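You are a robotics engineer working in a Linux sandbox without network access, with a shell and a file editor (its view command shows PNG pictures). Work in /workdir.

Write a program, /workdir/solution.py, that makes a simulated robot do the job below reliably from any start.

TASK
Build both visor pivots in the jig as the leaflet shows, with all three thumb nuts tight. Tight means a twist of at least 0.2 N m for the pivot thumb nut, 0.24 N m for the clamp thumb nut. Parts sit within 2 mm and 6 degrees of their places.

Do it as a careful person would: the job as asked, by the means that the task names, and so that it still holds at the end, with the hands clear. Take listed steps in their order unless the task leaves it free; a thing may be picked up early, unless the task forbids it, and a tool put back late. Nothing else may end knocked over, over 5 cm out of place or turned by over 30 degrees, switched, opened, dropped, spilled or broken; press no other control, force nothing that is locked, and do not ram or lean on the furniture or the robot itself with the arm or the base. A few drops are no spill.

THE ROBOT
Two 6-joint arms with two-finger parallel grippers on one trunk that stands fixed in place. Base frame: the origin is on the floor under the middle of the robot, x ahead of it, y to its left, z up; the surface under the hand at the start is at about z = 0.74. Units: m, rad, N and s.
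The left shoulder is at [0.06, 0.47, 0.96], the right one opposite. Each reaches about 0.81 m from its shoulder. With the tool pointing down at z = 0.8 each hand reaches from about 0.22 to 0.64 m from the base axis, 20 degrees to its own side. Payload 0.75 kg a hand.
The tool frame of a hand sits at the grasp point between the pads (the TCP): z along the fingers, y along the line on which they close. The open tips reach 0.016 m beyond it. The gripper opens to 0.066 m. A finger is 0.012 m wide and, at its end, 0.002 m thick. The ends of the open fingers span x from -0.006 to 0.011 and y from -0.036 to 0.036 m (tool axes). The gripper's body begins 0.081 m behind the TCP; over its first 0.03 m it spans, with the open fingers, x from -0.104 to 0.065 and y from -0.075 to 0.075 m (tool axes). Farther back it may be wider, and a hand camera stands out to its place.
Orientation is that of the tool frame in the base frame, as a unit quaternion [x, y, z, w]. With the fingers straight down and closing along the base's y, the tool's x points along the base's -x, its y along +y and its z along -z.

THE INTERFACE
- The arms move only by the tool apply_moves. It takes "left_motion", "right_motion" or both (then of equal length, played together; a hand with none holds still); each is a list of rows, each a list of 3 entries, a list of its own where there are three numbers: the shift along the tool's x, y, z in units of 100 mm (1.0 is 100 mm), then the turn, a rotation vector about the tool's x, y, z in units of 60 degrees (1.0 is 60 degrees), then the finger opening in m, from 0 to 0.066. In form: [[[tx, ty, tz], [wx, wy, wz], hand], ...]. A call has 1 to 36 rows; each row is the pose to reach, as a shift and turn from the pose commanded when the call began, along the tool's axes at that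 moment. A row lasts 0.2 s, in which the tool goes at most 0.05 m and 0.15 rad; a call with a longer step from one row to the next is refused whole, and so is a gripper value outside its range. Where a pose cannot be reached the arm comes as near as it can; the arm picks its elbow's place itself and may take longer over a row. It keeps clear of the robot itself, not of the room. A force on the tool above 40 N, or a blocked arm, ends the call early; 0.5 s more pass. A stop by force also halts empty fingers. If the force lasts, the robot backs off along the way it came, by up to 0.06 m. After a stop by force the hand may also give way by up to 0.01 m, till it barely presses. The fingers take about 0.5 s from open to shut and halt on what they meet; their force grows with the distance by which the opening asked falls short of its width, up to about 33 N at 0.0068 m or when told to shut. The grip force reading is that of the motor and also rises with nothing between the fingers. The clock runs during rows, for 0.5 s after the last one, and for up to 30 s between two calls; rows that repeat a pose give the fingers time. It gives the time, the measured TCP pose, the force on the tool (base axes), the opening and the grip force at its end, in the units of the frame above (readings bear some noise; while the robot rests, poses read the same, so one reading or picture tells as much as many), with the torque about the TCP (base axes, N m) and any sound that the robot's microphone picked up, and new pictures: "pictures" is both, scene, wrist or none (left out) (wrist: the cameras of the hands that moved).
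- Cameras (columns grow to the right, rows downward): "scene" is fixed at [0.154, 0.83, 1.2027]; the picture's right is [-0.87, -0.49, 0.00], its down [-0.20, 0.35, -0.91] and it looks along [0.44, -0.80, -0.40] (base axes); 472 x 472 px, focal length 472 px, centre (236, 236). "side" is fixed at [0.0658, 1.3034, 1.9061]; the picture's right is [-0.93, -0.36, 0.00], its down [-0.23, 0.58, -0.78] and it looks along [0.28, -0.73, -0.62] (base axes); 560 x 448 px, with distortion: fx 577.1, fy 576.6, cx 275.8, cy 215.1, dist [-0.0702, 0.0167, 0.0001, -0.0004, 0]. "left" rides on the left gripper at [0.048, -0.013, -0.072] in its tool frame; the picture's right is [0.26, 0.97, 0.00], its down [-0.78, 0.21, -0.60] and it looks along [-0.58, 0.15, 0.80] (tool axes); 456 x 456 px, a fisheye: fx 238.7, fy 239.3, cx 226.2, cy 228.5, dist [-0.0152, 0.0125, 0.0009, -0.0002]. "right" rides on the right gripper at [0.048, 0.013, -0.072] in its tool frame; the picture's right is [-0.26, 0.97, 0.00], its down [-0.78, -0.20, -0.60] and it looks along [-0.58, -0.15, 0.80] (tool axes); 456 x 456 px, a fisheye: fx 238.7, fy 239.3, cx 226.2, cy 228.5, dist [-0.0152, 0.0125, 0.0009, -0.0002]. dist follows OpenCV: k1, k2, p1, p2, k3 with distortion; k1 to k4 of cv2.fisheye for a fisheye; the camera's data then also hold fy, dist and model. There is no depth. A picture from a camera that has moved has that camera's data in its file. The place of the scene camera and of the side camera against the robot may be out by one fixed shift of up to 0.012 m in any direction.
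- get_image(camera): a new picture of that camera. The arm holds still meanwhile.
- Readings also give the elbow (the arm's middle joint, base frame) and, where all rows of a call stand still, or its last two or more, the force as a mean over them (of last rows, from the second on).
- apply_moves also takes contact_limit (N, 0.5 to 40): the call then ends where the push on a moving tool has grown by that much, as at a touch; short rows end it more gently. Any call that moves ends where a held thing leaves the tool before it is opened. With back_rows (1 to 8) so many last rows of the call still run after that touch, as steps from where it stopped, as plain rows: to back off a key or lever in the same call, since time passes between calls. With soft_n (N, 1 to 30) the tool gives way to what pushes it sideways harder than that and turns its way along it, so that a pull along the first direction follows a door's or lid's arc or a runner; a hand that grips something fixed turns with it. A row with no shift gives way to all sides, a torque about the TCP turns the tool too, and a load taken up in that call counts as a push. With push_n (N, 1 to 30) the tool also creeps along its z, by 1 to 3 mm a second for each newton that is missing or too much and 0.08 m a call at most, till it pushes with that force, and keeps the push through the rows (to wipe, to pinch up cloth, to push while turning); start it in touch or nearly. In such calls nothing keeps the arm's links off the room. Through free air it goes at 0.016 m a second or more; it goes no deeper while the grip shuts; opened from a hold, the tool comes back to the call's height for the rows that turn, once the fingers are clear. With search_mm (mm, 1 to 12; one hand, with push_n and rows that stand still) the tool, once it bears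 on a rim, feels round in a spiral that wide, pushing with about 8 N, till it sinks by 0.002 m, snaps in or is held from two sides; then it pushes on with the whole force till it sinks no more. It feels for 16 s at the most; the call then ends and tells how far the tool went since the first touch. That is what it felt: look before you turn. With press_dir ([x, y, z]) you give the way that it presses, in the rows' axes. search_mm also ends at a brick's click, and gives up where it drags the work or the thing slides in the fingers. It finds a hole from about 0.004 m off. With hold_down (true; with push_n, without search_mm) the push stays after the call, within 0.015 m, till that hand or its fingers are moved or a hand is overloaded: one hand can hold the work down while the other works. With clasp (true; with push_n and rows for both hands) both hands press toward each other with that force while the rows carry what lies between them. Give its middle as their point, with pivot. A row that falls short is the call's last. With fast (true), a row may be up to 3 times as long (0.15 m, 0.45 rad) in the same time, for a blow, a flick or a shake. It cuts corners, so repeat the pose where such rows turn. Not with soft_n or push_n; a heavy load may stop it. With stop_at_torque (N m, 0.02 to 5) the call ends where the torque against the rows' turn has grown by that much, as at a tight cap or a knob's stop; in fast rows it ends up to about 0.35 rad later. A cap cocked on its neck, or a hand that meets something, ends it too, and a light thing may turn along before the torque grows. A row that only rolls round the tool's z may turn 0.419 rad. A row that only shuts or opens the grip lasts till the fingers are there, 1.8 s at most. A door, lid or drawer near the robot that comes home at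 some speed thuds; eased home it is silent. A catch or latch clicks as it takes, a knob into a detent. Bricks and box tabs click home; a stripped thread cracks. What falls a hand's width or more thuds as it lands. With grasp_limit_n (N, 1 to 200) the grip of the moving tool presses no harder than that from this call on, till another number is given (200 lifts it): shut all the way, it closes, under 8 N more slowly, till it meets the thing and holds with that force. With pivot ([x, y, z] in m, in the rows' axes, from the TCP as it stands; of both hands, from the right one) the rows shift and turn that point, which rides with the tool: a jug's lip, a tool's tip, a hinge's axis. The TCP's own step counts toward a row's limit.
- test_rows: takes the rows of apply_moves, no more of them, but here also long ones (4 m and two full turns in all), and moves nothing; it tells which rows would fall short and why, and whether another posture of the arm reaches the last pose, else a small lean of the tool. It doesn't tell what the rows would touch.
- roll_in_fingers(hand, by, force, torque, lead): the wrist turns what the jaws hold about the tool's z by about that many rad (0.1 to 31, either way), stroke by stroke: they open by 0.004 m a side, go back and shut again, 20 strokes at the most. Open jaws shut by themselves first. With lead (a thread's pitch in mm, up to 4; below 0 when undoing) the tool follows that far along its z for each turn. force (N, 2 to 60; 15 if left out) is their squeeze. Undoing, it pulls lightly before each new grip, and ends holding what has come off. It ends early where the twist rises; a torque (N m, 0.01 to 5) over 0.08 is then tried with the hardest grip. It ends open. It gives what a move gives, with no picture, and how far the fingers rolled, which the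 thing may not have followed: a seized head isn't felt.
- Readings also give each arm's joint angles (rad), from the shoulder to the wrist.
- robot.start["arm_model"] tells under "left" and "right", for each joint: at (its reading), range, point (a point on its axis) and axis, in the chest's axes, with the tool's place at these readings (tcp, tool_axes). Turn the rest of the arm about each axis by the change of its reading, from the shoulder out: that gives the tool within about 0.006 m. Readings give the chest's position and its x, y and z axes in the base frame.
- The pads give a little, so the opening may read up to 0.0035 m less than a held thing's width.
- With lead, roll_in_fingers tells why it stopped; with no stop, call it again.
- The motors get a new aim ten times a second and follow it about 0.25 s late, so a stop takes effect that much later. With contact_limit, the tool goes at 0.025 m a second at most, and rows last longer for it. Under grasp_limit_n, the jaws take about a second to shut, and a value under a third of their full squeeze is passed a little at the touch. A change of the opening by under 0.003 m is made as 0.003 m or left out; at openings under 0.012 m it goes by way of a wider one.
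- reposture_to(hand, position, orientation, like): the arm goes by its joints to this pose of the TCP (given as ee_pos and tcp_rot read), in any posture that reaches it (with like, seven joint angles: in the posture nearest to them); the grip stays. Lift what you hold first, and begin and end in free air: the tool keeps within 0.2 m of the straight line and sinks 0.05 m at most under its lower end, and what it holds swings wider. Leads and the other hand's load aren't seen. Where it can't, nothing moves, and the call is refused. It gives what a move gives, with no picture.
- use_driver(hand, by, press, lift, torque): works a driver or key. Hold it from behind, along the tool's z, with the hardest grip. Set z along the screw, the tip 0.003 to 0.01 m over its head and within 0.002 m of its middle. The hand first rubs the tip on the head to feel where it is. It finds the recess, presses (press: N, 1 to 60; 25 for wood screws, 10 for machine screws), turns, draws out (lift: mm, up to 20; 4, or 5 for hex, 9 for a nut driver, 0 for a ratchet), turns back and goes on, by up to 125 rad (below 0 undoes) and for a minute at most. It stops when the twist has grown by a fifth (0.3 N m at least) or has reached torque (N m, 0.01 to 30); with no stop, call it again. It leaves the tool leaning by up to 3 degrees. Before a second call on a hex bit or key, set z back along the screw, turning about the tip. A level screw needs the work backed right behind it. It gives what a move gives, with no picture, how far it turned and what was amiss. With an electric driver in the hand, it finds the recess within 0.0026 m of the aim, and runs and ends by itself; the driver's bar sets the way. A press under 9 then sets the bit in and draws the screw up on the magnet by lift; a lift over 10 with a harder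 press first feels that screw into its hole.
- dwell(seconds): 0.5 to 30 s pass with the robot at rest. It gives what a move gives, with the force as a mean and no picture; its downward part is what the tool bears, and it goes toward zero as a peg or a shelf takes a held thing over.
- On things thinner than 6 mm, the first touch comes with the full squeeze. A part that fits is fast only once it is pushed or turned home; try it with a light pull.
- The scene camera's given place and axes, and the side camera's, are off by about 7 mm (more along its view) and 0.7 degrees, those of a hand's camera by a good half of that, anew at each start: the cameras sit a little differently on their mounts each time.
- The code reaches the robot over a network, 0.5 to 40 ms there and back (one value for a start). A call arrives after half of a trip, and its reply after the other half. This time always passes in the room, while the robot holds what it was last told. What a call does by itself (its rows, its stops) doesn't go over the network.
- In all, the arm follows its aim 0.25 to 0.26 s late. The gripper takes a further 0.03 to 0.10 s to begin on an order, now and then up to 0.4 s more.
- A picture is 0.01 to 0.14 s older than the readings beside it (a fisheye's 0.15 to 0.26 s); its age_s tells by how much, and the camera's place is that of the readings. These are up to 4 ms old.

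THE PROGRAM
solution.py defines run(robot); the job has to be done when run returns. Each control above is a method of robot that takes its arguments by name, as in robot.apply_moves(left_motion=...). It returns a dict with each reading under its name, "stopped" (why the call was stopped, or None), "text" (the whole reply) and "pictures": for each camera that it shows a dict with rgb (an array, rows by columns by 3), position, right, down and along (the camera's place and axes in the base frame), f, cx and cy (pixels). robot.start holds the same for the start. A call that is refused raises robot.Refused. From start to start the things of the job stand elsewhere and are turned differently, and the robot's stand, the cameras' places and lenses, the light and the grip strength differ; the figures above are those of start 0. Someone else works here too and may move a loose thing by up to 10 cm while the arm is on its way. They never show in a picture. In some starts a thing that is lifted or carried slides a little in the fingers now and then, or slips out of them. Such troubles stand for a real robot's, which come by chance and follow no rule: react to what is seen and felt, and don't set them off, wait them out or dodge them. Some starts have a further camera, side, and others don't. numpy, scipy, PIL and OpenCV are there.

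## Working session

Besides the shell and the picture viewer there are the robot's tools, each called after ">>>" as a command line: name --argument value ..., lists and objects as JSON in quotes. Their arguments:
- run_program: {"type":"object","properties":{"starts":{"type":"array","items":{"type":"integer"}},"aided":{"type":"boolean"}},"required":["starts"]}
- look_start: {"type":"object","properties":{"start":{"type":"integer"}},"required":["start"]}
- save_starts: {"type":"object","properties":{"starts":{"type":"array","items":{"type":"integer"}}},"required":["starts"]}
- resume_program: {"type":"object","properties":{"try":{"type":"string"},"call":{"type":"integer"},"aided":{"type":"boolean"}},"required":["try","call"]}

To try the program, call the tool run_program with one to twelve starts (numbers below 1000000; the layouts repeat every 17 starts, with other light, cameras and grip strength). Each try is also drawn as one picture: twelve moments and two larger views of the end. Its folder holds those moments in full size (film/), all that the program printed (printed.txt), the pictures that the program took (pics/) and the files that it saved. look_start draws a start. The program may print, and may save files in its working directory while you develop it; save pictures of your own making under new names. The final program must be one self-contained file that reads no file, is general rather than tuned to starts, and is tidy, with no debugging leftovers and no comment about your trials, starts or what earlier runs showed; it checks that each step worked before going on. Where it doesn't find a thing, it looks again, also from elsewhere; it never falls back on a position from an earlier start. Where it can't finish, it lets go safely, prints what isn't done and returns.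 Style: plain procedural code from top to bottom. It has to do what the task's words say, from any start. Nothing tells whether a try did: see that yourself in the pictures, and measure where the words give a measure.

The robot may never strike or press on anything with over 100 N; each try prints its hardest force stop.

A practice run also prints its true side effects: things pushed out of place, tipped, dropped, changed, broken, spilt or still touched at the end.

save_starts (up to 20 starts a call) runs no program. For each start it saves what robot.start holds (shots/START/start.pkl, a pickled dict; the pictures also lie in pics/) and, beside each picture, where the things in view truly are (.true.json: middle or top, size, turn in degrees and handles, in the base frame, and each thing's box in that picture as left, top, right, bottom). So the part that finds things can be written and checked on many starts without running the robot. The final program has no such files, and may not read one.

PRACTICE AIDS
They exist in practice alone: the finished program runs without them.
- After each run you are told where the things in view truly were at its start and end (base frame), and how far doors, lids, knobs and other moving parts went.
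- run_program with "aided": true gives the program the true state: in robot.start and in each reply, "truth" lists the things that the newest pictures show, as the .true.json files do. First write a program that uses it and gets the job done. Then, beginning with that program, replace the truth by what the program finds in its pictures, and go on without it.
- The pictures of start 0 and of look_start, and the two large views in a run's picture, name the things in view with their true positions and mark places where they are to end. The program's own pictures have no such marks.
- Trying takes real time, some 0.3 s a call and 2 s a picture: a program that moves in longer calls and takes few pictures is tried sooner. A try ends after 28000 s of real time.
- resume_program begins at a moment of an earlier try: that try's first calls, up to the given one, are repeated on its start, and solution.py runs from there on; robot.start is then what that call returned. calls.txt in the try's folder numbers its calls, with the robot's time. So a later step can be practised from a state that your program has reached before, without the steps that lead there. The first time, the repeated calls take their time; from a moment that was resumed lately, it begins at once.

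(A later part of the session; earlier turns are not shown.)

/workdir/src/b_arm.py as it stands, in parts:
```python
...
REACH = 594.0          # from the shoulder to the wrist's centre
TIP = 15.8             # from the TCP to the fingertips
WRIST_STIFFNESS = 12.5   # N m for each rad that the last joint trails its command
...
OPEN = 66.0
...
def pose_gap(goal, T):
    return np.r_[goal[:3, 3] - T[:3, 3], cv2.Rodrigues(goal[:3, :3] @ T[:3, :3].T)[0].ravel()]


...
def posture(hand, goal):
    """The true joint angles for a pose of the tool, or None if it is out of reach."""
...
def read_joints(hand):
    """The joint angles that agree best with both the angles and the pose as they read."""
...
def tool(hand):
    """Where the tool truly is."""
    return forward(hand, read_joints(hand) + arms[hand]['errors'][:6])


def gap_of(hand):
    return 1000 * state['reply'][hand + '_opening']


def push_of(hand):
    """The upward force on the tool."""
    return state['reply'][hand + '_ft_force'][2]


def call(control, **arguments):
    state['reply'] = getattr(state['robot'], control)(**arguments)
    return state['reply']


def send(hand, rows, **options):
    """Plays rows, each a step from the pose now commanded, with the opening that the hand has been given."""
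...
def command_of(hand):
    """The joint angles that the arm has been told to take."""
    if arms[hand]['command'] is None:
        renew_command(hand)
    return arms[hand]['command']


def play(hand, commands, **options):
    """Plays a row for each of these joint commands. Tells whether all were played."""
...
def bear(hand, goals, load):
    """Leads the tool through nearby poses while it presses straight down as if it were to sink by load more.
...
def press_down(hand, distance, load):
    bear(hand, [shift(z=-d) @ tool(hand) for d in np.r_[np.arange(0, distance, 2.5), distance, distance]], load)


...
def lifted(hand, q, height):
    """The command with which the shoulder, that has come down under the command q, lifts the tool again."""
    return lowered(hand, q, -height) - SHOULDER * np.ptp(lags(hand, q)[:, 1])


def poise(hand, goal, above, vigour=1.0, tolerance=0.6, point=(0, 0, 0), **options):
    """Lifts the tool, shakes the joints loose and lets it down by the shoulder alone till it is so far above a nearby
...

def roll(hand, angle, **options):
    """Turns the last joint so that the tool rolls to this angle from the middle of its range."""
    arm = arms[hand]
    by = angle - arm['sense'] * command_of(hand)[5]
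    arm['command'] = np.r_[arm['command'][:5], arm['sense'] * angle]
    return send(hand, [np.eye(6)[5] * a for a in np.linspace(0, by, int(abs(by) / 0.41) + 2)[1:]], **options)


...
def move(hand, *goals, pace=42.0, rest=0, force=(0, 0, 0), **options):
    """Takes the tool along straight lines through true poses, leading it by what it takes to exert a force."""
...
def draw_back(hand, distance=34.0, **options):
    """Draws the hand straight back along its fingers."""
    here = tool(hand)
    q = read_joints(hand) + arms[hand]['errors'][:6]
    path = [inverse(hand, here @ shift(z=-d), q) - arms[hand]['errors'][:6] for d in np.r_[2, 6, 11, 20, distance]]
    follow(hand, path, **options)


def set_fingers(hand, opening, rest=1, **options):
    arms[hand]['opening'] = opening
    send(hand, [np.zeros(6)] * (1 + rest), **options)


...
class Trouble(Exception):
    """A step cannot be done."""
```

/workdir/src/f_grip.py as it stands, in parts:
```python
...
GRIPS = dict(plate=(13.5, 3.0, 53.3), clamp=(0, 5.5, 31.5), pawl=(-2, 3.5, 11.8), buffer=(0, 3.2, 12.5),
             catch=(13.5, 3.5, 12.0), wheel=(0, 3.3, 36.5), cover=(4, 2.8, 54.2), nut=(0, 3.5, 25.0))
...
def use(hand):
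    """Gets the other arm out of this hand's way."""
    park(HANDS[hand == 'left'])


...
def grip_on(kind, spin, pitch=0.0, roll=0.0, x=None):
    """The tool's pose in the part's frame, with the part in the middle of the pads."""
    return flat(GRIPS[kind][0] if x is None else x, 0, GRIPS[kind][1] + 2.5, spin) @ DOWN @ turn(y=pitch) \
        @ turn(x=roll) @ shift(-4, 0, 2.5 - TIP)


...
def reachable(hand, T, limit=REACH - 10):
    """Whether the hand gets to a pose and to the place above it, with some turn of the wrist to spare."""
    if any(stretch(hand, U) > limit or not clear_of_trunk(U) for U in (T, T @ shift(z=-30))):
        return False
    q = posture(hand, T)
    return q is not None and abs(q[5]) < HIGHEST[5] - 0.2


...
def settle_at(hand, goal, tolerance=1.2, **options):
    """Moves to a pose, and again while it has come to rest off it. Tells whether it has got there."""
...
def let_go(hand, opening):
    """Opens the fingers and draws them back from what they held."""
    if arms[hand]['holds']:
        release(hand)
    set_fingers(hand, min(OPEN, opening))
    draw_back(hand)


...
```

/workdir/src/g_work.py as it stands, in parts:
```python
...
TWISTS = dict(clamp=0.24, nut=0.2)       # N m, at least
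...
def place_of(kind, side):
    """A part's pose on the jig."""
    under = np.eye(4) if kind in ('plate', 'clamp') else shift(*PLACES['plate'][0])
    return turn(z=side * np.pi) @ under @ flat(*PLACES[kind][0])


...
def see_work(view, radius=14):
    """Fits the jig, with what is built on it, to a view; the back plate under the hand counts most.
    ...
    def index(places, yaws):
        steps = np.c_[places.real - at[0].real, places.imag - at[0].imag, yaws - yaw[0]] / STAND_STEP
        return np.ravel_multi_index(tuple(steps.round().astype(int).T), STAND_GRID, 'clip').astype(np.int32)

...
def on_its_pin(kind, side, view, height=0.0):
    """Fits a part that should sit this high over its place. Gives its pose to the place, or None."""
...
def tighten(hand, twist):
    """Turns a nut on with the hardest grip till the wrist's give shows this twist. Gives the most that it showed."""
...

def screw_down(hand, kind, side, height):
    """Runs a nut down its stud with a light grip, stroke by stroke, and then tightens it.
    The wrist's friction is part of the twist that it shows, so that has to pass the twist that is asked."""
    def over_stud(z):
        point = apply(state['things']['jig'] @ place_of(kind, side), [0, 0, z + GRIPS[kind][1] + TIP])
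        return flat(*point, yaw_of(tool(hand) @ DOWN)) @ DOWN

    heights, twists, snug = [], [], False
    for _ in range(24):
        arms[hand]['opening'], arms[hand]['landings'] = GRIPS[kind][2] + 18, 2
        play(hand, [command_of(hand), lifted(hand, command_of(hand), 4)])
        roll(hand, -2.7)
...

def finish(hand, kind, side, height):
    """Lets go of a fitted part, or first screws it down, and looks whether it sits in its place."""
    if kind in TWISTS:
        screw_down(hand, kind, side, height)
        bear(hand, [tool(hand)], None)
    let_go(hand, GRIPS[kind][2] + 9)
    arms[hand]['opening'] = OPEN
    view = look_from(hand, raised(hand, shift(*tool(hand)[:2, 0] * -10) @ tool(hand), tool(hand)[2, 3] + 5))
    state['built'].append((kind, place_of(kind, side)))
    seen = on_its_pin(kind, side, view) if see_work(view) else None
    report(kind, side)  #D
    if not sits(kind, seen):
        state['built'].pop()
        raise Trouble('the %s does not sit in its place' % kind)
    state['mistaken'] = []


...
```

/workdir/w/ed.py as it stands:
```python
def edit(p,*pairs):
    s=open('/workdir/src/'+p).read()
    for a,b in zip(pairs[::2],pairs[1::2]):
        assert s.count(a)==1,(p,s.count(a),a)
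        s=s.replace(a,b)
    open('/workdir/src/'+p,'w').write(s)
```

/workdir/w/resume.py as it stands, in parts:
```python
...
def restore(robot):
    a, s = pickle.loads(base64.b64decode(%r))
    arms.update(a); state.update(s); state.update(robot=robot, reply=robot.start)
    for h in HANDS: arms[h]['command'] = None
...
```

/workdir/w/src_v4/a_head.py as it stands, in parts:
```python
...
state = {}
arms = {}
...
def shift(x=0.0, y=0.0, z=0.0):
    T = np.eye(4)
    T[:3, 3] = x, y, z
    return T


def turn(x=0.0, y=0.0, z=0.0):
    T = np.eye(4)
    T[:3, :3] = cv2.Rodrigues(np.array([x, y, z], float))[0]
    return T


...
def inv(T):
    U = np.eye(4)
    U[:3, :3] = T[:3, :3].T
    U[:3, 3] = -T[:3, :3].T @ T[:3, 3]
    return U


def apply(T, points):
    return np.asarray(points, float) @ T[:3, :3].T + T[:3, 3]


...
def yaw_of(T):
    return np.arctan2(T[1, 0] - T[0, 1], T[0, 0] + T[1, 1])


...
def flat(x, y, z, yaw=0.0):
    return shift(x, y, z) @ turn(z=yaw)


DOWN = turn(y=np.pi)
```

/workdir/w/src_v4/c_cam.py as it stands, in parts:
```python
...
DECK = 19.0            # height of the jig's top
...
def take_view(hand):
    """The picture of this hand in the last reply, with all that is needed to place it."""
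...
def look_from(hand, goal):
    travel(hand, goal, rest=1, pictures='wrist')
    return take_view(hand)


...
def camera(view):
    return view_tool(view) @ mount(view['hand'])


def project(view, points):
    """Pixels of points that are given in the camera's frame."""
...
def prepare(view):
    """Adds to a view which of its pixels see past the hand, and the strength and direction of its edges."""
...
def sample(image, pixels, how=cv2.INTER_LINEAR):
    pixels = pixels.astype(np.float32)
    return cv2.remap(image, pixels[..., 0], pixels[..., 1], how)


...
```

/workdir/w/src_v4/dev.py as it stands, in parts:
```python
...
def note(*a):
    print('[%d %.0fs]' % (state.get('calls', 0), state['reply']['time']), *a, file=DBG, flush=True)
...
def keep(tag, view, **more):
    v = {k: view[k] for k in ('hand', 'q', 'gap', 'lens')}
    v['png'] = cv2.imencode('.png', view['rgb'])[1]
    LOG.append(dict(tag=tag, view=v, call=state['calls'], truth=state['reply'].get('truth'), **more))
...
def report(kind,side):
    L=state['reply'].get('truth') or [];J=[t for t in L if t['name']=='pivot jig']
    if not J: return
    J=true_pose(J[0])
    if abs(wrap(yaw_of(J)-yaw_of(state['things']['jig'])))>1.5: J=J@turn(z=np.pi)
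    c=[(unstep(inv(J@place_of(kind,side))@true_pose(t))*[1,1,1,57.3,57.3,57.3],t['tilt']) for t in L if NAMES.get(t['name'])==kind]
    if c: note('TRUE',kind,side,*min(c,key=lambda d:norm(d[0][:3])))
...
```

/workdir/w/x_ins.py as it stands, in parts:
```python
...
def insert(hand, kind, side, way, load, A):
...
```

```bash
cd /workdir && cat w/ed.py && cat > /tmp/e1.py <<'E'
import sys;sys.path.insert(0,'w')
from ed import edit
s=open('src/g_work.py').read()
a=s.index("def screw_down(");b=s.index("def finish(")
new='''def over_stud(hand, kind, side, height):
    """The tool's pose, turned as it is now, with its axis on a stud and the pads at a nut of this height."""
    point = apply(state['things']['jig'] @ place_of(kind, side), [0, 0, height + GRIPS[kind][1] + TIP])
    return flat(*point, yaw_of(tool(hand) @ DOWN)) @ DOWN


def reach_round(hand, kind, side, height, angle):
    """Opens the hand, rolls it to an angle and brings it round a nut again. Gives the nut's height as then seen."""
    arms[hand]['opening'], arms[hand]['landings'] = GRIPS[kind][2] + 18, 2
    play(hand, [command_of(hand), lifted(hand, command_of(hand), 4)])
    roll(hand, angle)
    poise(hand, over_stud(hand, kind, side, height) @ shift(-3.5), 0, tolerance=1.3)
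    view = take_view(hand)
    seen = on_its_pin(kind, side, view, height) if see_work(view) else None
    report(kind, side)  #D
    return max(0, height - 0.8 if seen is None else seen[2, 3])


def screw_down(hand, kind, side, height, snug=False):
    """Runs a nut down its stud with a light grip, stroke by stroke, and then tightens it.
    The wrist's friction is part of the twist that it shows, so that has to pass the twist that is asked."""
    heights, twists = [], []
    for _ in range(24):
        height = reach_round(hand, kind, side, height, -2.7)
        heights.append(height)
        note('    stroke', round(height, 1), snug)  #D
        if snug:
            twists.append(tighten(hand, TWISTS[kind] + 0.18))
            snug = twists[-1] > 0.15
        else:
            set_fingers(hand, 0, rest=0, grasp_limit_n=16)
            if gap_of(hand) < GRIPS[kind][2] - 8:
                raise Trouble('the %s is not on its stud' % kind)
            stalled = len(heights) < 2 or 2.5 < height > heights[-2] - 0.3
            bear(hand, [over_stud(hand, kind, side, height - 1)], 0 if stalled else None)
            stopped = roll(hand, 2.7, stop_at_torque=0.1 if height < 2.5 else 0.2)['stopped']
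            snug = stopped and height < 2.5 or max(heights[-2:]) < 1
        bear(hand, [tool(hand)], None)
        if twists and max(twists) >= TWISTS[kind] + max(0.08, 0.21 - 0.03 * sum(twist > 0.15 for twist in twists)):
            return
    raise Trouble('the %s does not come tight' % kind)


def knurl_turn(before, after):
    """The angle by which the 24 teeth of the clamp nut have turned between two views from one place."""
    angles = np.radians(np.arange(360))
    rim = [np.c_[r * np.cos(angles), r * np.sin(angles), np.full(360, 16)] for r in (14.4, 15, 15.6, 16.2)]
    pixels = project(before, apply(inv(camera(before)) @ state['things']['jig'] @ place_of('clamp', 0), rim))
    first, second = (np.fft.fft(sample(prepare(view)['sharp'], pixels), axis=1)[:, 20:29] for view in (before, after))
    return np.angle((first * second.conj()).sum()) / 24


def clamp_holds(hand):
    """Rests the open fingers on the jig, either side of the clamp nut, and watches whether the nut turns back."""
    rests = [state['things']['jig'] @ flat(0, 0, DECK + TIP, yaw + aside) @ DOWN @ shift(-4)
             for aside in (0, 0.4, -0.4) for yaw in (0, np.pi)]
    rest = next((T for T in rests if reachable(hand, T, REACH - 4)), None)
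    if rest is None:
        raise Trouble('the %s hand does not reach the middle of the jig' % hand)
    let_go(hand, 50)
    move(hand, rest @ shift(z=-45))
    settle_at(hand, rest @ shift(z=-5), 2.5)
    press_down(hand, 7, 3)
    call('dwell', seconds=2)
    before = take_view(hand)
    call('dwell', seconds=15)
    after = take_view(hand)
    see_work(after)
    keep('watch', before, jig=state['things']['jig'], built=list(state['built']))  #D
    keep('watch', after, jig=state['things']['jig'], built=list(state['built']))  #D
    note('   WATCH %.2f' % np.degrees(knurl_turn(before, after)), 'Fz', push_of(hand), pose_gap(rest, tool(hand))[:3])  #D
    report('clamp', 0)  #D
    draw_back(hand, 24)
    return knurl_turn(before, after) < 0.008


def secure_clamp(hand):
    """A clamp nut that feels tight may yet work loose. It is then eased off and turned home in one brisk twist."""
    for _ in range(6):
        if clamp_holds(hand):
            return
        for by in (-1.3, 2.0):
            reach_round(hand, 'clamp', 0, 0, -0.3)
            set_fingers(hand, 0, grasp_limit_n=200)
            bear(hand, [tool(hand)], None)
            roll(hand, by - 0.3)
            note('   BRISK', by, '%.2f' % (WRIST_STIFFNESS * arms[hand]['sense'] * (command_of(hand)[5] - read_joints(hand)[5])), round(gap_of(hand), 1))  #D
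            bear(hand, [tool(hand)], None)
        screw_down(hand, 'clamp', 0, 0, snug=True)
    print('The clamp nut is tight, but may work loose.')


'''
open('src/g_work.py','w').write(s[:a]+new+s[b:])
edit('g_work.py','''        screw_down(hand, kind, side, height)
        bear(hand, [tool(hand)], None)
    let_go''','''        screw_down(hand, kind, side, height)
    if kind == 'clamp':
        secure_clamp(hand)
    let_go''')
E
python /tmp/e1.py && cat > w/x_clamp6.py <<'E'
def regrip(hand,angle=-0.3):
    reach_round(hand,'clamp',0,0,angle); set_fingers(hand,0,grasp_limit_n=200); bear(hand,[tool(hand)],None)
def felt(hand): return '%.2f gap %.1f'%(WRIST_STIFFNESS*arms[hand]['sense']*(command_of(hand)[5]-read_joints(hand)[5]),gap_of(hand))
def undo(hand):
    regrip(hand); roll(hand,-1.6); bear(hand,[tool(hand)],None)
def run(robot):
    restore(robot); state['surveys'] = 1
    hand='left'; use(hand); state['built']=[b for b in state['built'] if b[0]!='clamp']
    arms[hand]['opening']=OPEN
    G=min((state['things']['jig'] @ place_of('clamp', 0) @ grip_on('clamp', s) for s in np.radians([0, 90, 180, 270])), key=lambda T: abs(posture(hand,T)[5]) if posture(hand,T) is not None else 9)
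    see_work(look_from(hand,G@shift(z=-38)))
    screw_down(hand,'clamp',0,0,True)
    note('PRODUCTION'); secure_clamp(hand)
    note('SLOW CENTRED'); undo(hand); screw_down(hand,'clamp',0,0)
    note('PRODUCTION'); secure_clamp(hand)
    note('ON AXIS'); undo(hand); regrip(hand)
    T=tool(hand); c=shift(*over_stud(hand,'clamp',0,0)[:3,3])
    bear(hand,[c@turn(z=-a)@inv(c)@T for a in np.arange(.14,2.01,.14)],None); note('  BRISK',felt(hand)); bear(hand,[tool(hand)],None); clamp_holds(hand)
    note('ON AXIS FAST'); undo(hand); regrip(hand)
    p=apply(inv(tool(hand)),over_stud(hand,'clamp',0,0)[:3,3])
    send(hand,[np.eye(6)[5]*a for a in (.4,.8,1.2,1.6,2.0)],pivot=[float(p[0]/1e3),float(p[1]/1e3),0.],fast=True); arms[hand]['command']=None
    bear(hand,[tool(hand)],None); clamp_holds(hand)
    note('PRODUCTION'); secure_clamp(hand)
E
python w/resume.py 018_start48 w/x_clamp6.py 382 && python w/lint.py
```

```text
def edit(p,*pairs):
    s=open('/workdir/src/'+p).read()
    for a,b in zip(pairs[::2],pairs[1::2]):
        assert s.count(a)==1,(p,s.count(a),a)
        s=s.replace(a,b)
    open('/workdir/src/'+p,'w').write(s)
2120 lines
unused: ['BRASS', 'time', 'true_parts']
long lines [2047, 2052, 2059, 2067, 2070, 2085, 2100, 2102, 2105, 2109, 2117, 2120]
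```

>>> resume_program --try "018_start48" --call 382 --aided true

```text
start 48: the program ran to its end; ended at 1462 s after 353 calls; force stops 0; side effects: none; picture: runs/027_start48/film.png
truly, at the start (base frame, m): pivot jig middle [0.473, 0.122, 0.761], turned 119.0 degrees; back plate middle [0.356, 0.385, 0.766], turned -135.0 degrees; ratchet wheel middle [0.427, 0.505, 0.752], turned -177.0 degrees; pawl middle [0.586, 0.518, 0.744], turned 3.0 degrees; buffer middle [0.414, 0.603, 0.744], turned 157.0 degrees; release catch middle [0.487, 0.322, 0.748], turned -174.0 degrees; pivot cover middle [0.52, 0.405, 0.752], turned 88.0 degrees; back plate middle [0.397, -0.161, 0.766], turned -166.0 degrees; ratchet wheel middle [0.423, -0.083, 0.752], turned -91.0 degrees; pawl middle [0.566, -0.192, 0.744], turned -87.0 degrees; buffer middle [0.519, -0.241, 0.752], turned 87.0 degrees; release catch middle [0.304, -0.251, 0.756], turned 37.0 degrees; pivot cover middle [0.497, -0.109, 0.752], turned -93.0 degrees; pivot thumb nut middle [0.587, 0.469, 0.745], turned -147.0 degrees; pivot thumb nut middle [0.496, -0.199, 0.753], turned -91.0 degrees; clamp thumb nut middle [0.475, -0.287, 0.753], turned -65.0 degrees
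truly, at the end (base frame, m): pivot jig middle [0.407, 0.176, 0.761], turned 120.0 degrees; back plate middle [0.375, 0.23, 0.778], turned 120.0 degrees; ratchet wheel middle [0.427, 0.505, 0.752], turned -177.0 degrees; pawl middle [0.35, 0.246, 0.772], turned 127.0 degrees; buffer middle [0.362, 0.25, 0.772], turned -163.0 degrees; release catch middle [0.487, 0.322, 0.748], turned -174.0 degrees; pivot cover middle [0.52, 0.405, 0.752], turned 88.0 degrees; back plate middle [0.437, 0.122, 0.778], turned -61.0 degrees; ratchet wheel middle [0.423, -0.083, 0.752], turned -91.0 degrees; pawl middle [0.462, 0.107, 0.772], turned -54.0 degrees; buffer middle [0.45, 0.102, 0.772], turned -173.0 degrees; release catch middle [0.305, -0.251, 0.756], turned 37.0 degrees; pivot cover middle [0.498, -0.11, 0.752], turned -93.0 degrees; pivot thumb nut middle [0.587, 0.469, 0.745], turned -147.0 degrees; pivot thumb nut middle [0.496, -0.2, 0.753], turned -91.0 degrees; clamp thumb nut middle [0.407, 0.176, 0.775], turned 86.0 degrees
```

```bash
cd /workdir && cat runs/027_start48/printed.txt | head; grep -E "PRODUCTION|SLOW|AXIS|WATCH|BRISK|TRUE|twist|Error|Trouble|>" runs/027_start48/dbg.txt | awk '/twist/{t=t" "$5; next} {if(t){print "      twists",t; t=""} print}' | cut -c1-170
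```

```text
[388 807s] TRUE clamp 0 [  0.   0.   0.   0.   0. -24.] 0
      twists  0.32 0.38 0.3 0.43
[395 813s] PRODUCTION
[405 844s]    WATCH 2.75 Fz 14.2 [ 2.4 -1.5  0.1]
[405 844s] TRUE clamp 0 [  0.   0.   0.   0.   0. -29.] 0
[410 852s] TRUE clamp 0 [  0.   0.   0.   0.   0. -29.] 0
[413 855s]    BRISK -1.3 -0.21 30.8
[418 862s] TRUE clamp 0 [ 0.  0.  0.  0.  0. 44.] 0
[421 866s]    BRISK 2.0 0.76 30.4
[426 875s] TRUE clamp 0 [  0.   0.   0.   0.   0. -29.] 0
      twists  0.28 0.46
[441 911s]    WATCH 0.04 Fz 14.6 [ 0.4 -1.  -0.2]
[441 911s] TRUE clamp 0 [  0.   0.   0.   0.   0. -29.] 0
[442 913s] SLOW CENTRED
[446 918s] TRUE clamp 0 [  0.   0.   0.   0.   0. -29.] 0
[454 929s] TRUE clamp 0 [ 0.  0.  0.  0.  0. 32.] 0
[457 934s]   > apply_moves ['stopped in row 3 (left hand): the torque grew by the amount asked; the commanded pose is now the measured one']
[463 941s] TRUE clamp 0 [  0.   0.   0.   0.   0. -11.] 0
      twists  0.05 0.32 0.14 0.23 0.26 0.28 0.33 0.4 0.36 0.39 0.36 0.34 0.26 0.23 0.37 0.5
[482 956s] PRODUCTION
[491 986s]    WATCH 2.81 Fz 14.0 [ 1.3 -1.  -0.2]
[491 986s] TRUE clamp 0 [  0.   0.   0.   0.   0. -34.] 0
[496 994s] TRUE clamp 0 [  0.   0.   0.   0.   0. -33.] 0
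[499 998s]    BRISK -1.3 -0.21 30.0
[504 1004s] TRUE clamp 0 [ 0.  0.  0.  0.  0. 35.] 0
[507 1008s]    BRISK 2.0 0.67 30.8
[512 1016s] TRUE clamp 0 [  0.   0.   0.   0.   0. -52.] 0
      twists  0.57
[526 1051s]    WATCH 3.12 Fz 13.3 [ 1.8 -1.5  0. ]
[526 1051s] TRUE clamp 0 [  0.   0.   0.   0.   0. -49.] 0
[531 1058s] TRUE clamp 0 [  0.   0.   0.   0.   0. -49.] 0
[534 1063s]    BRISK -1.3 -0.28 30.2
[539 1070s] TRUE clamp 0 [0. 0. 0. 0. 0. 1.] 0
[542 1074s]    BRISK 2.0 0.71 30.8
[547 1082s] TRUE clamp 0 [  0.   0.   0.   0.   0. -55.] 0
      twists  0.42
[561 1118s]    WATCH 2.70 Fz 14.8 [ 1.3 -1.5  0.3]
[561 1118s] TRUE clamp 0 [  0.   0.   0.   0.   0. -52.] 0
[567 1128s] TRUE clamp 0 [  0.   0.   0.   0.   0. -51.] 0
[570 1132s]    BRISK -1.3 -0.20 30.0
[575 1139s] TRUE clamp 0 [0. 0. 0. 0. 0. 2.] 0
[578 1142s]    BRISK 2.0 0.70 30.8
[583 1152s] TRUE clamp 0 [  0.   0.   0.   0.   0. -55.] 0
      twists  0.51
[597 1188s]    WATCH 3.20 Fz 13.9 [ 1.1 -1.2  0.2]
[597 1188s] TRUE clamp 0 [  0.   0.   0.   0.   0. -50.] 0
[602 1196s] TRUE clamp 0 [  0.   0.   0.   0.   0. -50.] 0
[605 1199s]    BRISK -1.3 -0.27 30.0
[610 1206s] TRUE clamp 0 [0. 0. 0. 0. 0. 3.] 0
[613 1210s]    BRISK 2.0 0.67 30.8
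[618 1218s] TRUE clamp 0 [  0.   0.   0.   0.   0. -50.] 0
      twists  0.6
[632 1253s]    WATCH 4.33 Fz 14.4 [ 0.1 -0.6 -0. ]
[632 1253s] TRUE clamp 0 [ -0.5  -0.9   0.    0.    0.  -45. ] 0
[639 1265s] TRUE clamp 0 [ -0.5  -0.9   0.    0.    0.  -45. ] 0
[642 1269s]    BRISK -1.3 -0.16 30.2
[647 1276s] TRUE clamp 0 [ 0.  0.  0.  0.  0. 31.] 0
[650 1280s]    BRISK 2.0 0.78 30.4
[655 1288s] TRUE clamp 0 [  0.   0.   0.   0.   0. -28.] 0
      twists  0.38 0.41 0.64
[671 1325s]    WATCH -0.22 Fz 12.7 [-0.1 -0.2 -0.2]
[671 1325s] TRUE clamp 0 [  0.   0.   0.   0.   0. -28.] 0
[672 1327s] ON AXIS
[676 1333s] TRUE clamp 0 [  0.   0.   0.   0.   0. -28.] 0
[684 1344s] TRUE clamp 0 [ 0.  0.  0.  0.  0. 33.] 0
[687 1350s]   BRISK 0.57 gap 30.4
[697 1379s]    WATCH 3.24 Fz 11.4 [ 1.6 -1.2 -0.4]
[697 1379s] TRUE clamp 0 [  0.   0.   0.   0.   0. -49.] 0
[698 1381s] ON AXIS FAST
[702 1386s] TRUE clamp 0 [  0.   0.   0.   0.   0. -48.] 0
[710 1397s] TRUE clamp 0 [ 0.  0.  0.  0.  0. 24.] 0
[724 1432s]    WATCH 0.07 Fz 15.5 [-0.3  0.1 -0.9]
[724 1432s] TRUE clamp 0 [  0.   0.   0.   0.   0. -34.] 0
[725 1434s] PRODUCTION
[734 1460s]    WATCH -0.12 Fz 16.3 [ 1.  -0.3  0.2]
[734 1460s] TRUE clamp 0 [  0.   0.   0.   0.   0. -34.] 0
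```

```bash
cd /workdir && python - <<'E'
import sys;sys.path.insert(0,'w')
from ed import edit
edit('g_work.py','''        for by in (-1.3, 2.0):
            reach_round(hand, 'clamp', 0, 0, -0.3)
''','''        for angle, options in ((-2.4, {}), (2.7, dict(stop_at_torque=0.35))):
            reach_round(hand, 'clamp', 0, 0, -0.5)
''','''            roll(hand, by - 0.3)
            note('   BRISK', by, '%.2f' % (WRIST_STIFFNESS * arms[hand]['sense'] * (command_of(hand)[5] - read_joints(hand)[5])), round(gap_of(hand), 1))  #D
''','''            roll(hand, angle, **options)
            note('   BRISK', angle, read_joints(hand)[5], state['reply'][hand + '_torque'][2], round(gap_of(hand), 1))  #D
''','''    press_down(hand, 7, 3)''','''    press_down(hand, 6, 0)''','''seconds=15''','''seconds=12''','''< 0.008''','''< 0.009''')
E
python build.py dev && python w/lint.py
```

```text
2091 lines
unused: ['BRASS', 'time', 'true_parts']
long lines [2056, 2071, 2073, 2076, 2080, 2088, 2091]
```

```bash
cd /workdir && sed -i 's/    press_down(hand, 6, 0)/    press_down(hand, 7, 3)/' src/g_work.py && python build.py dev && rm -rf w/src_v5 && cp -r src w/src_v5; df -h /workdir | tail -1
```

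```text
2091 lines
/dev/vda        252G  5.5G   76G   7% /
```

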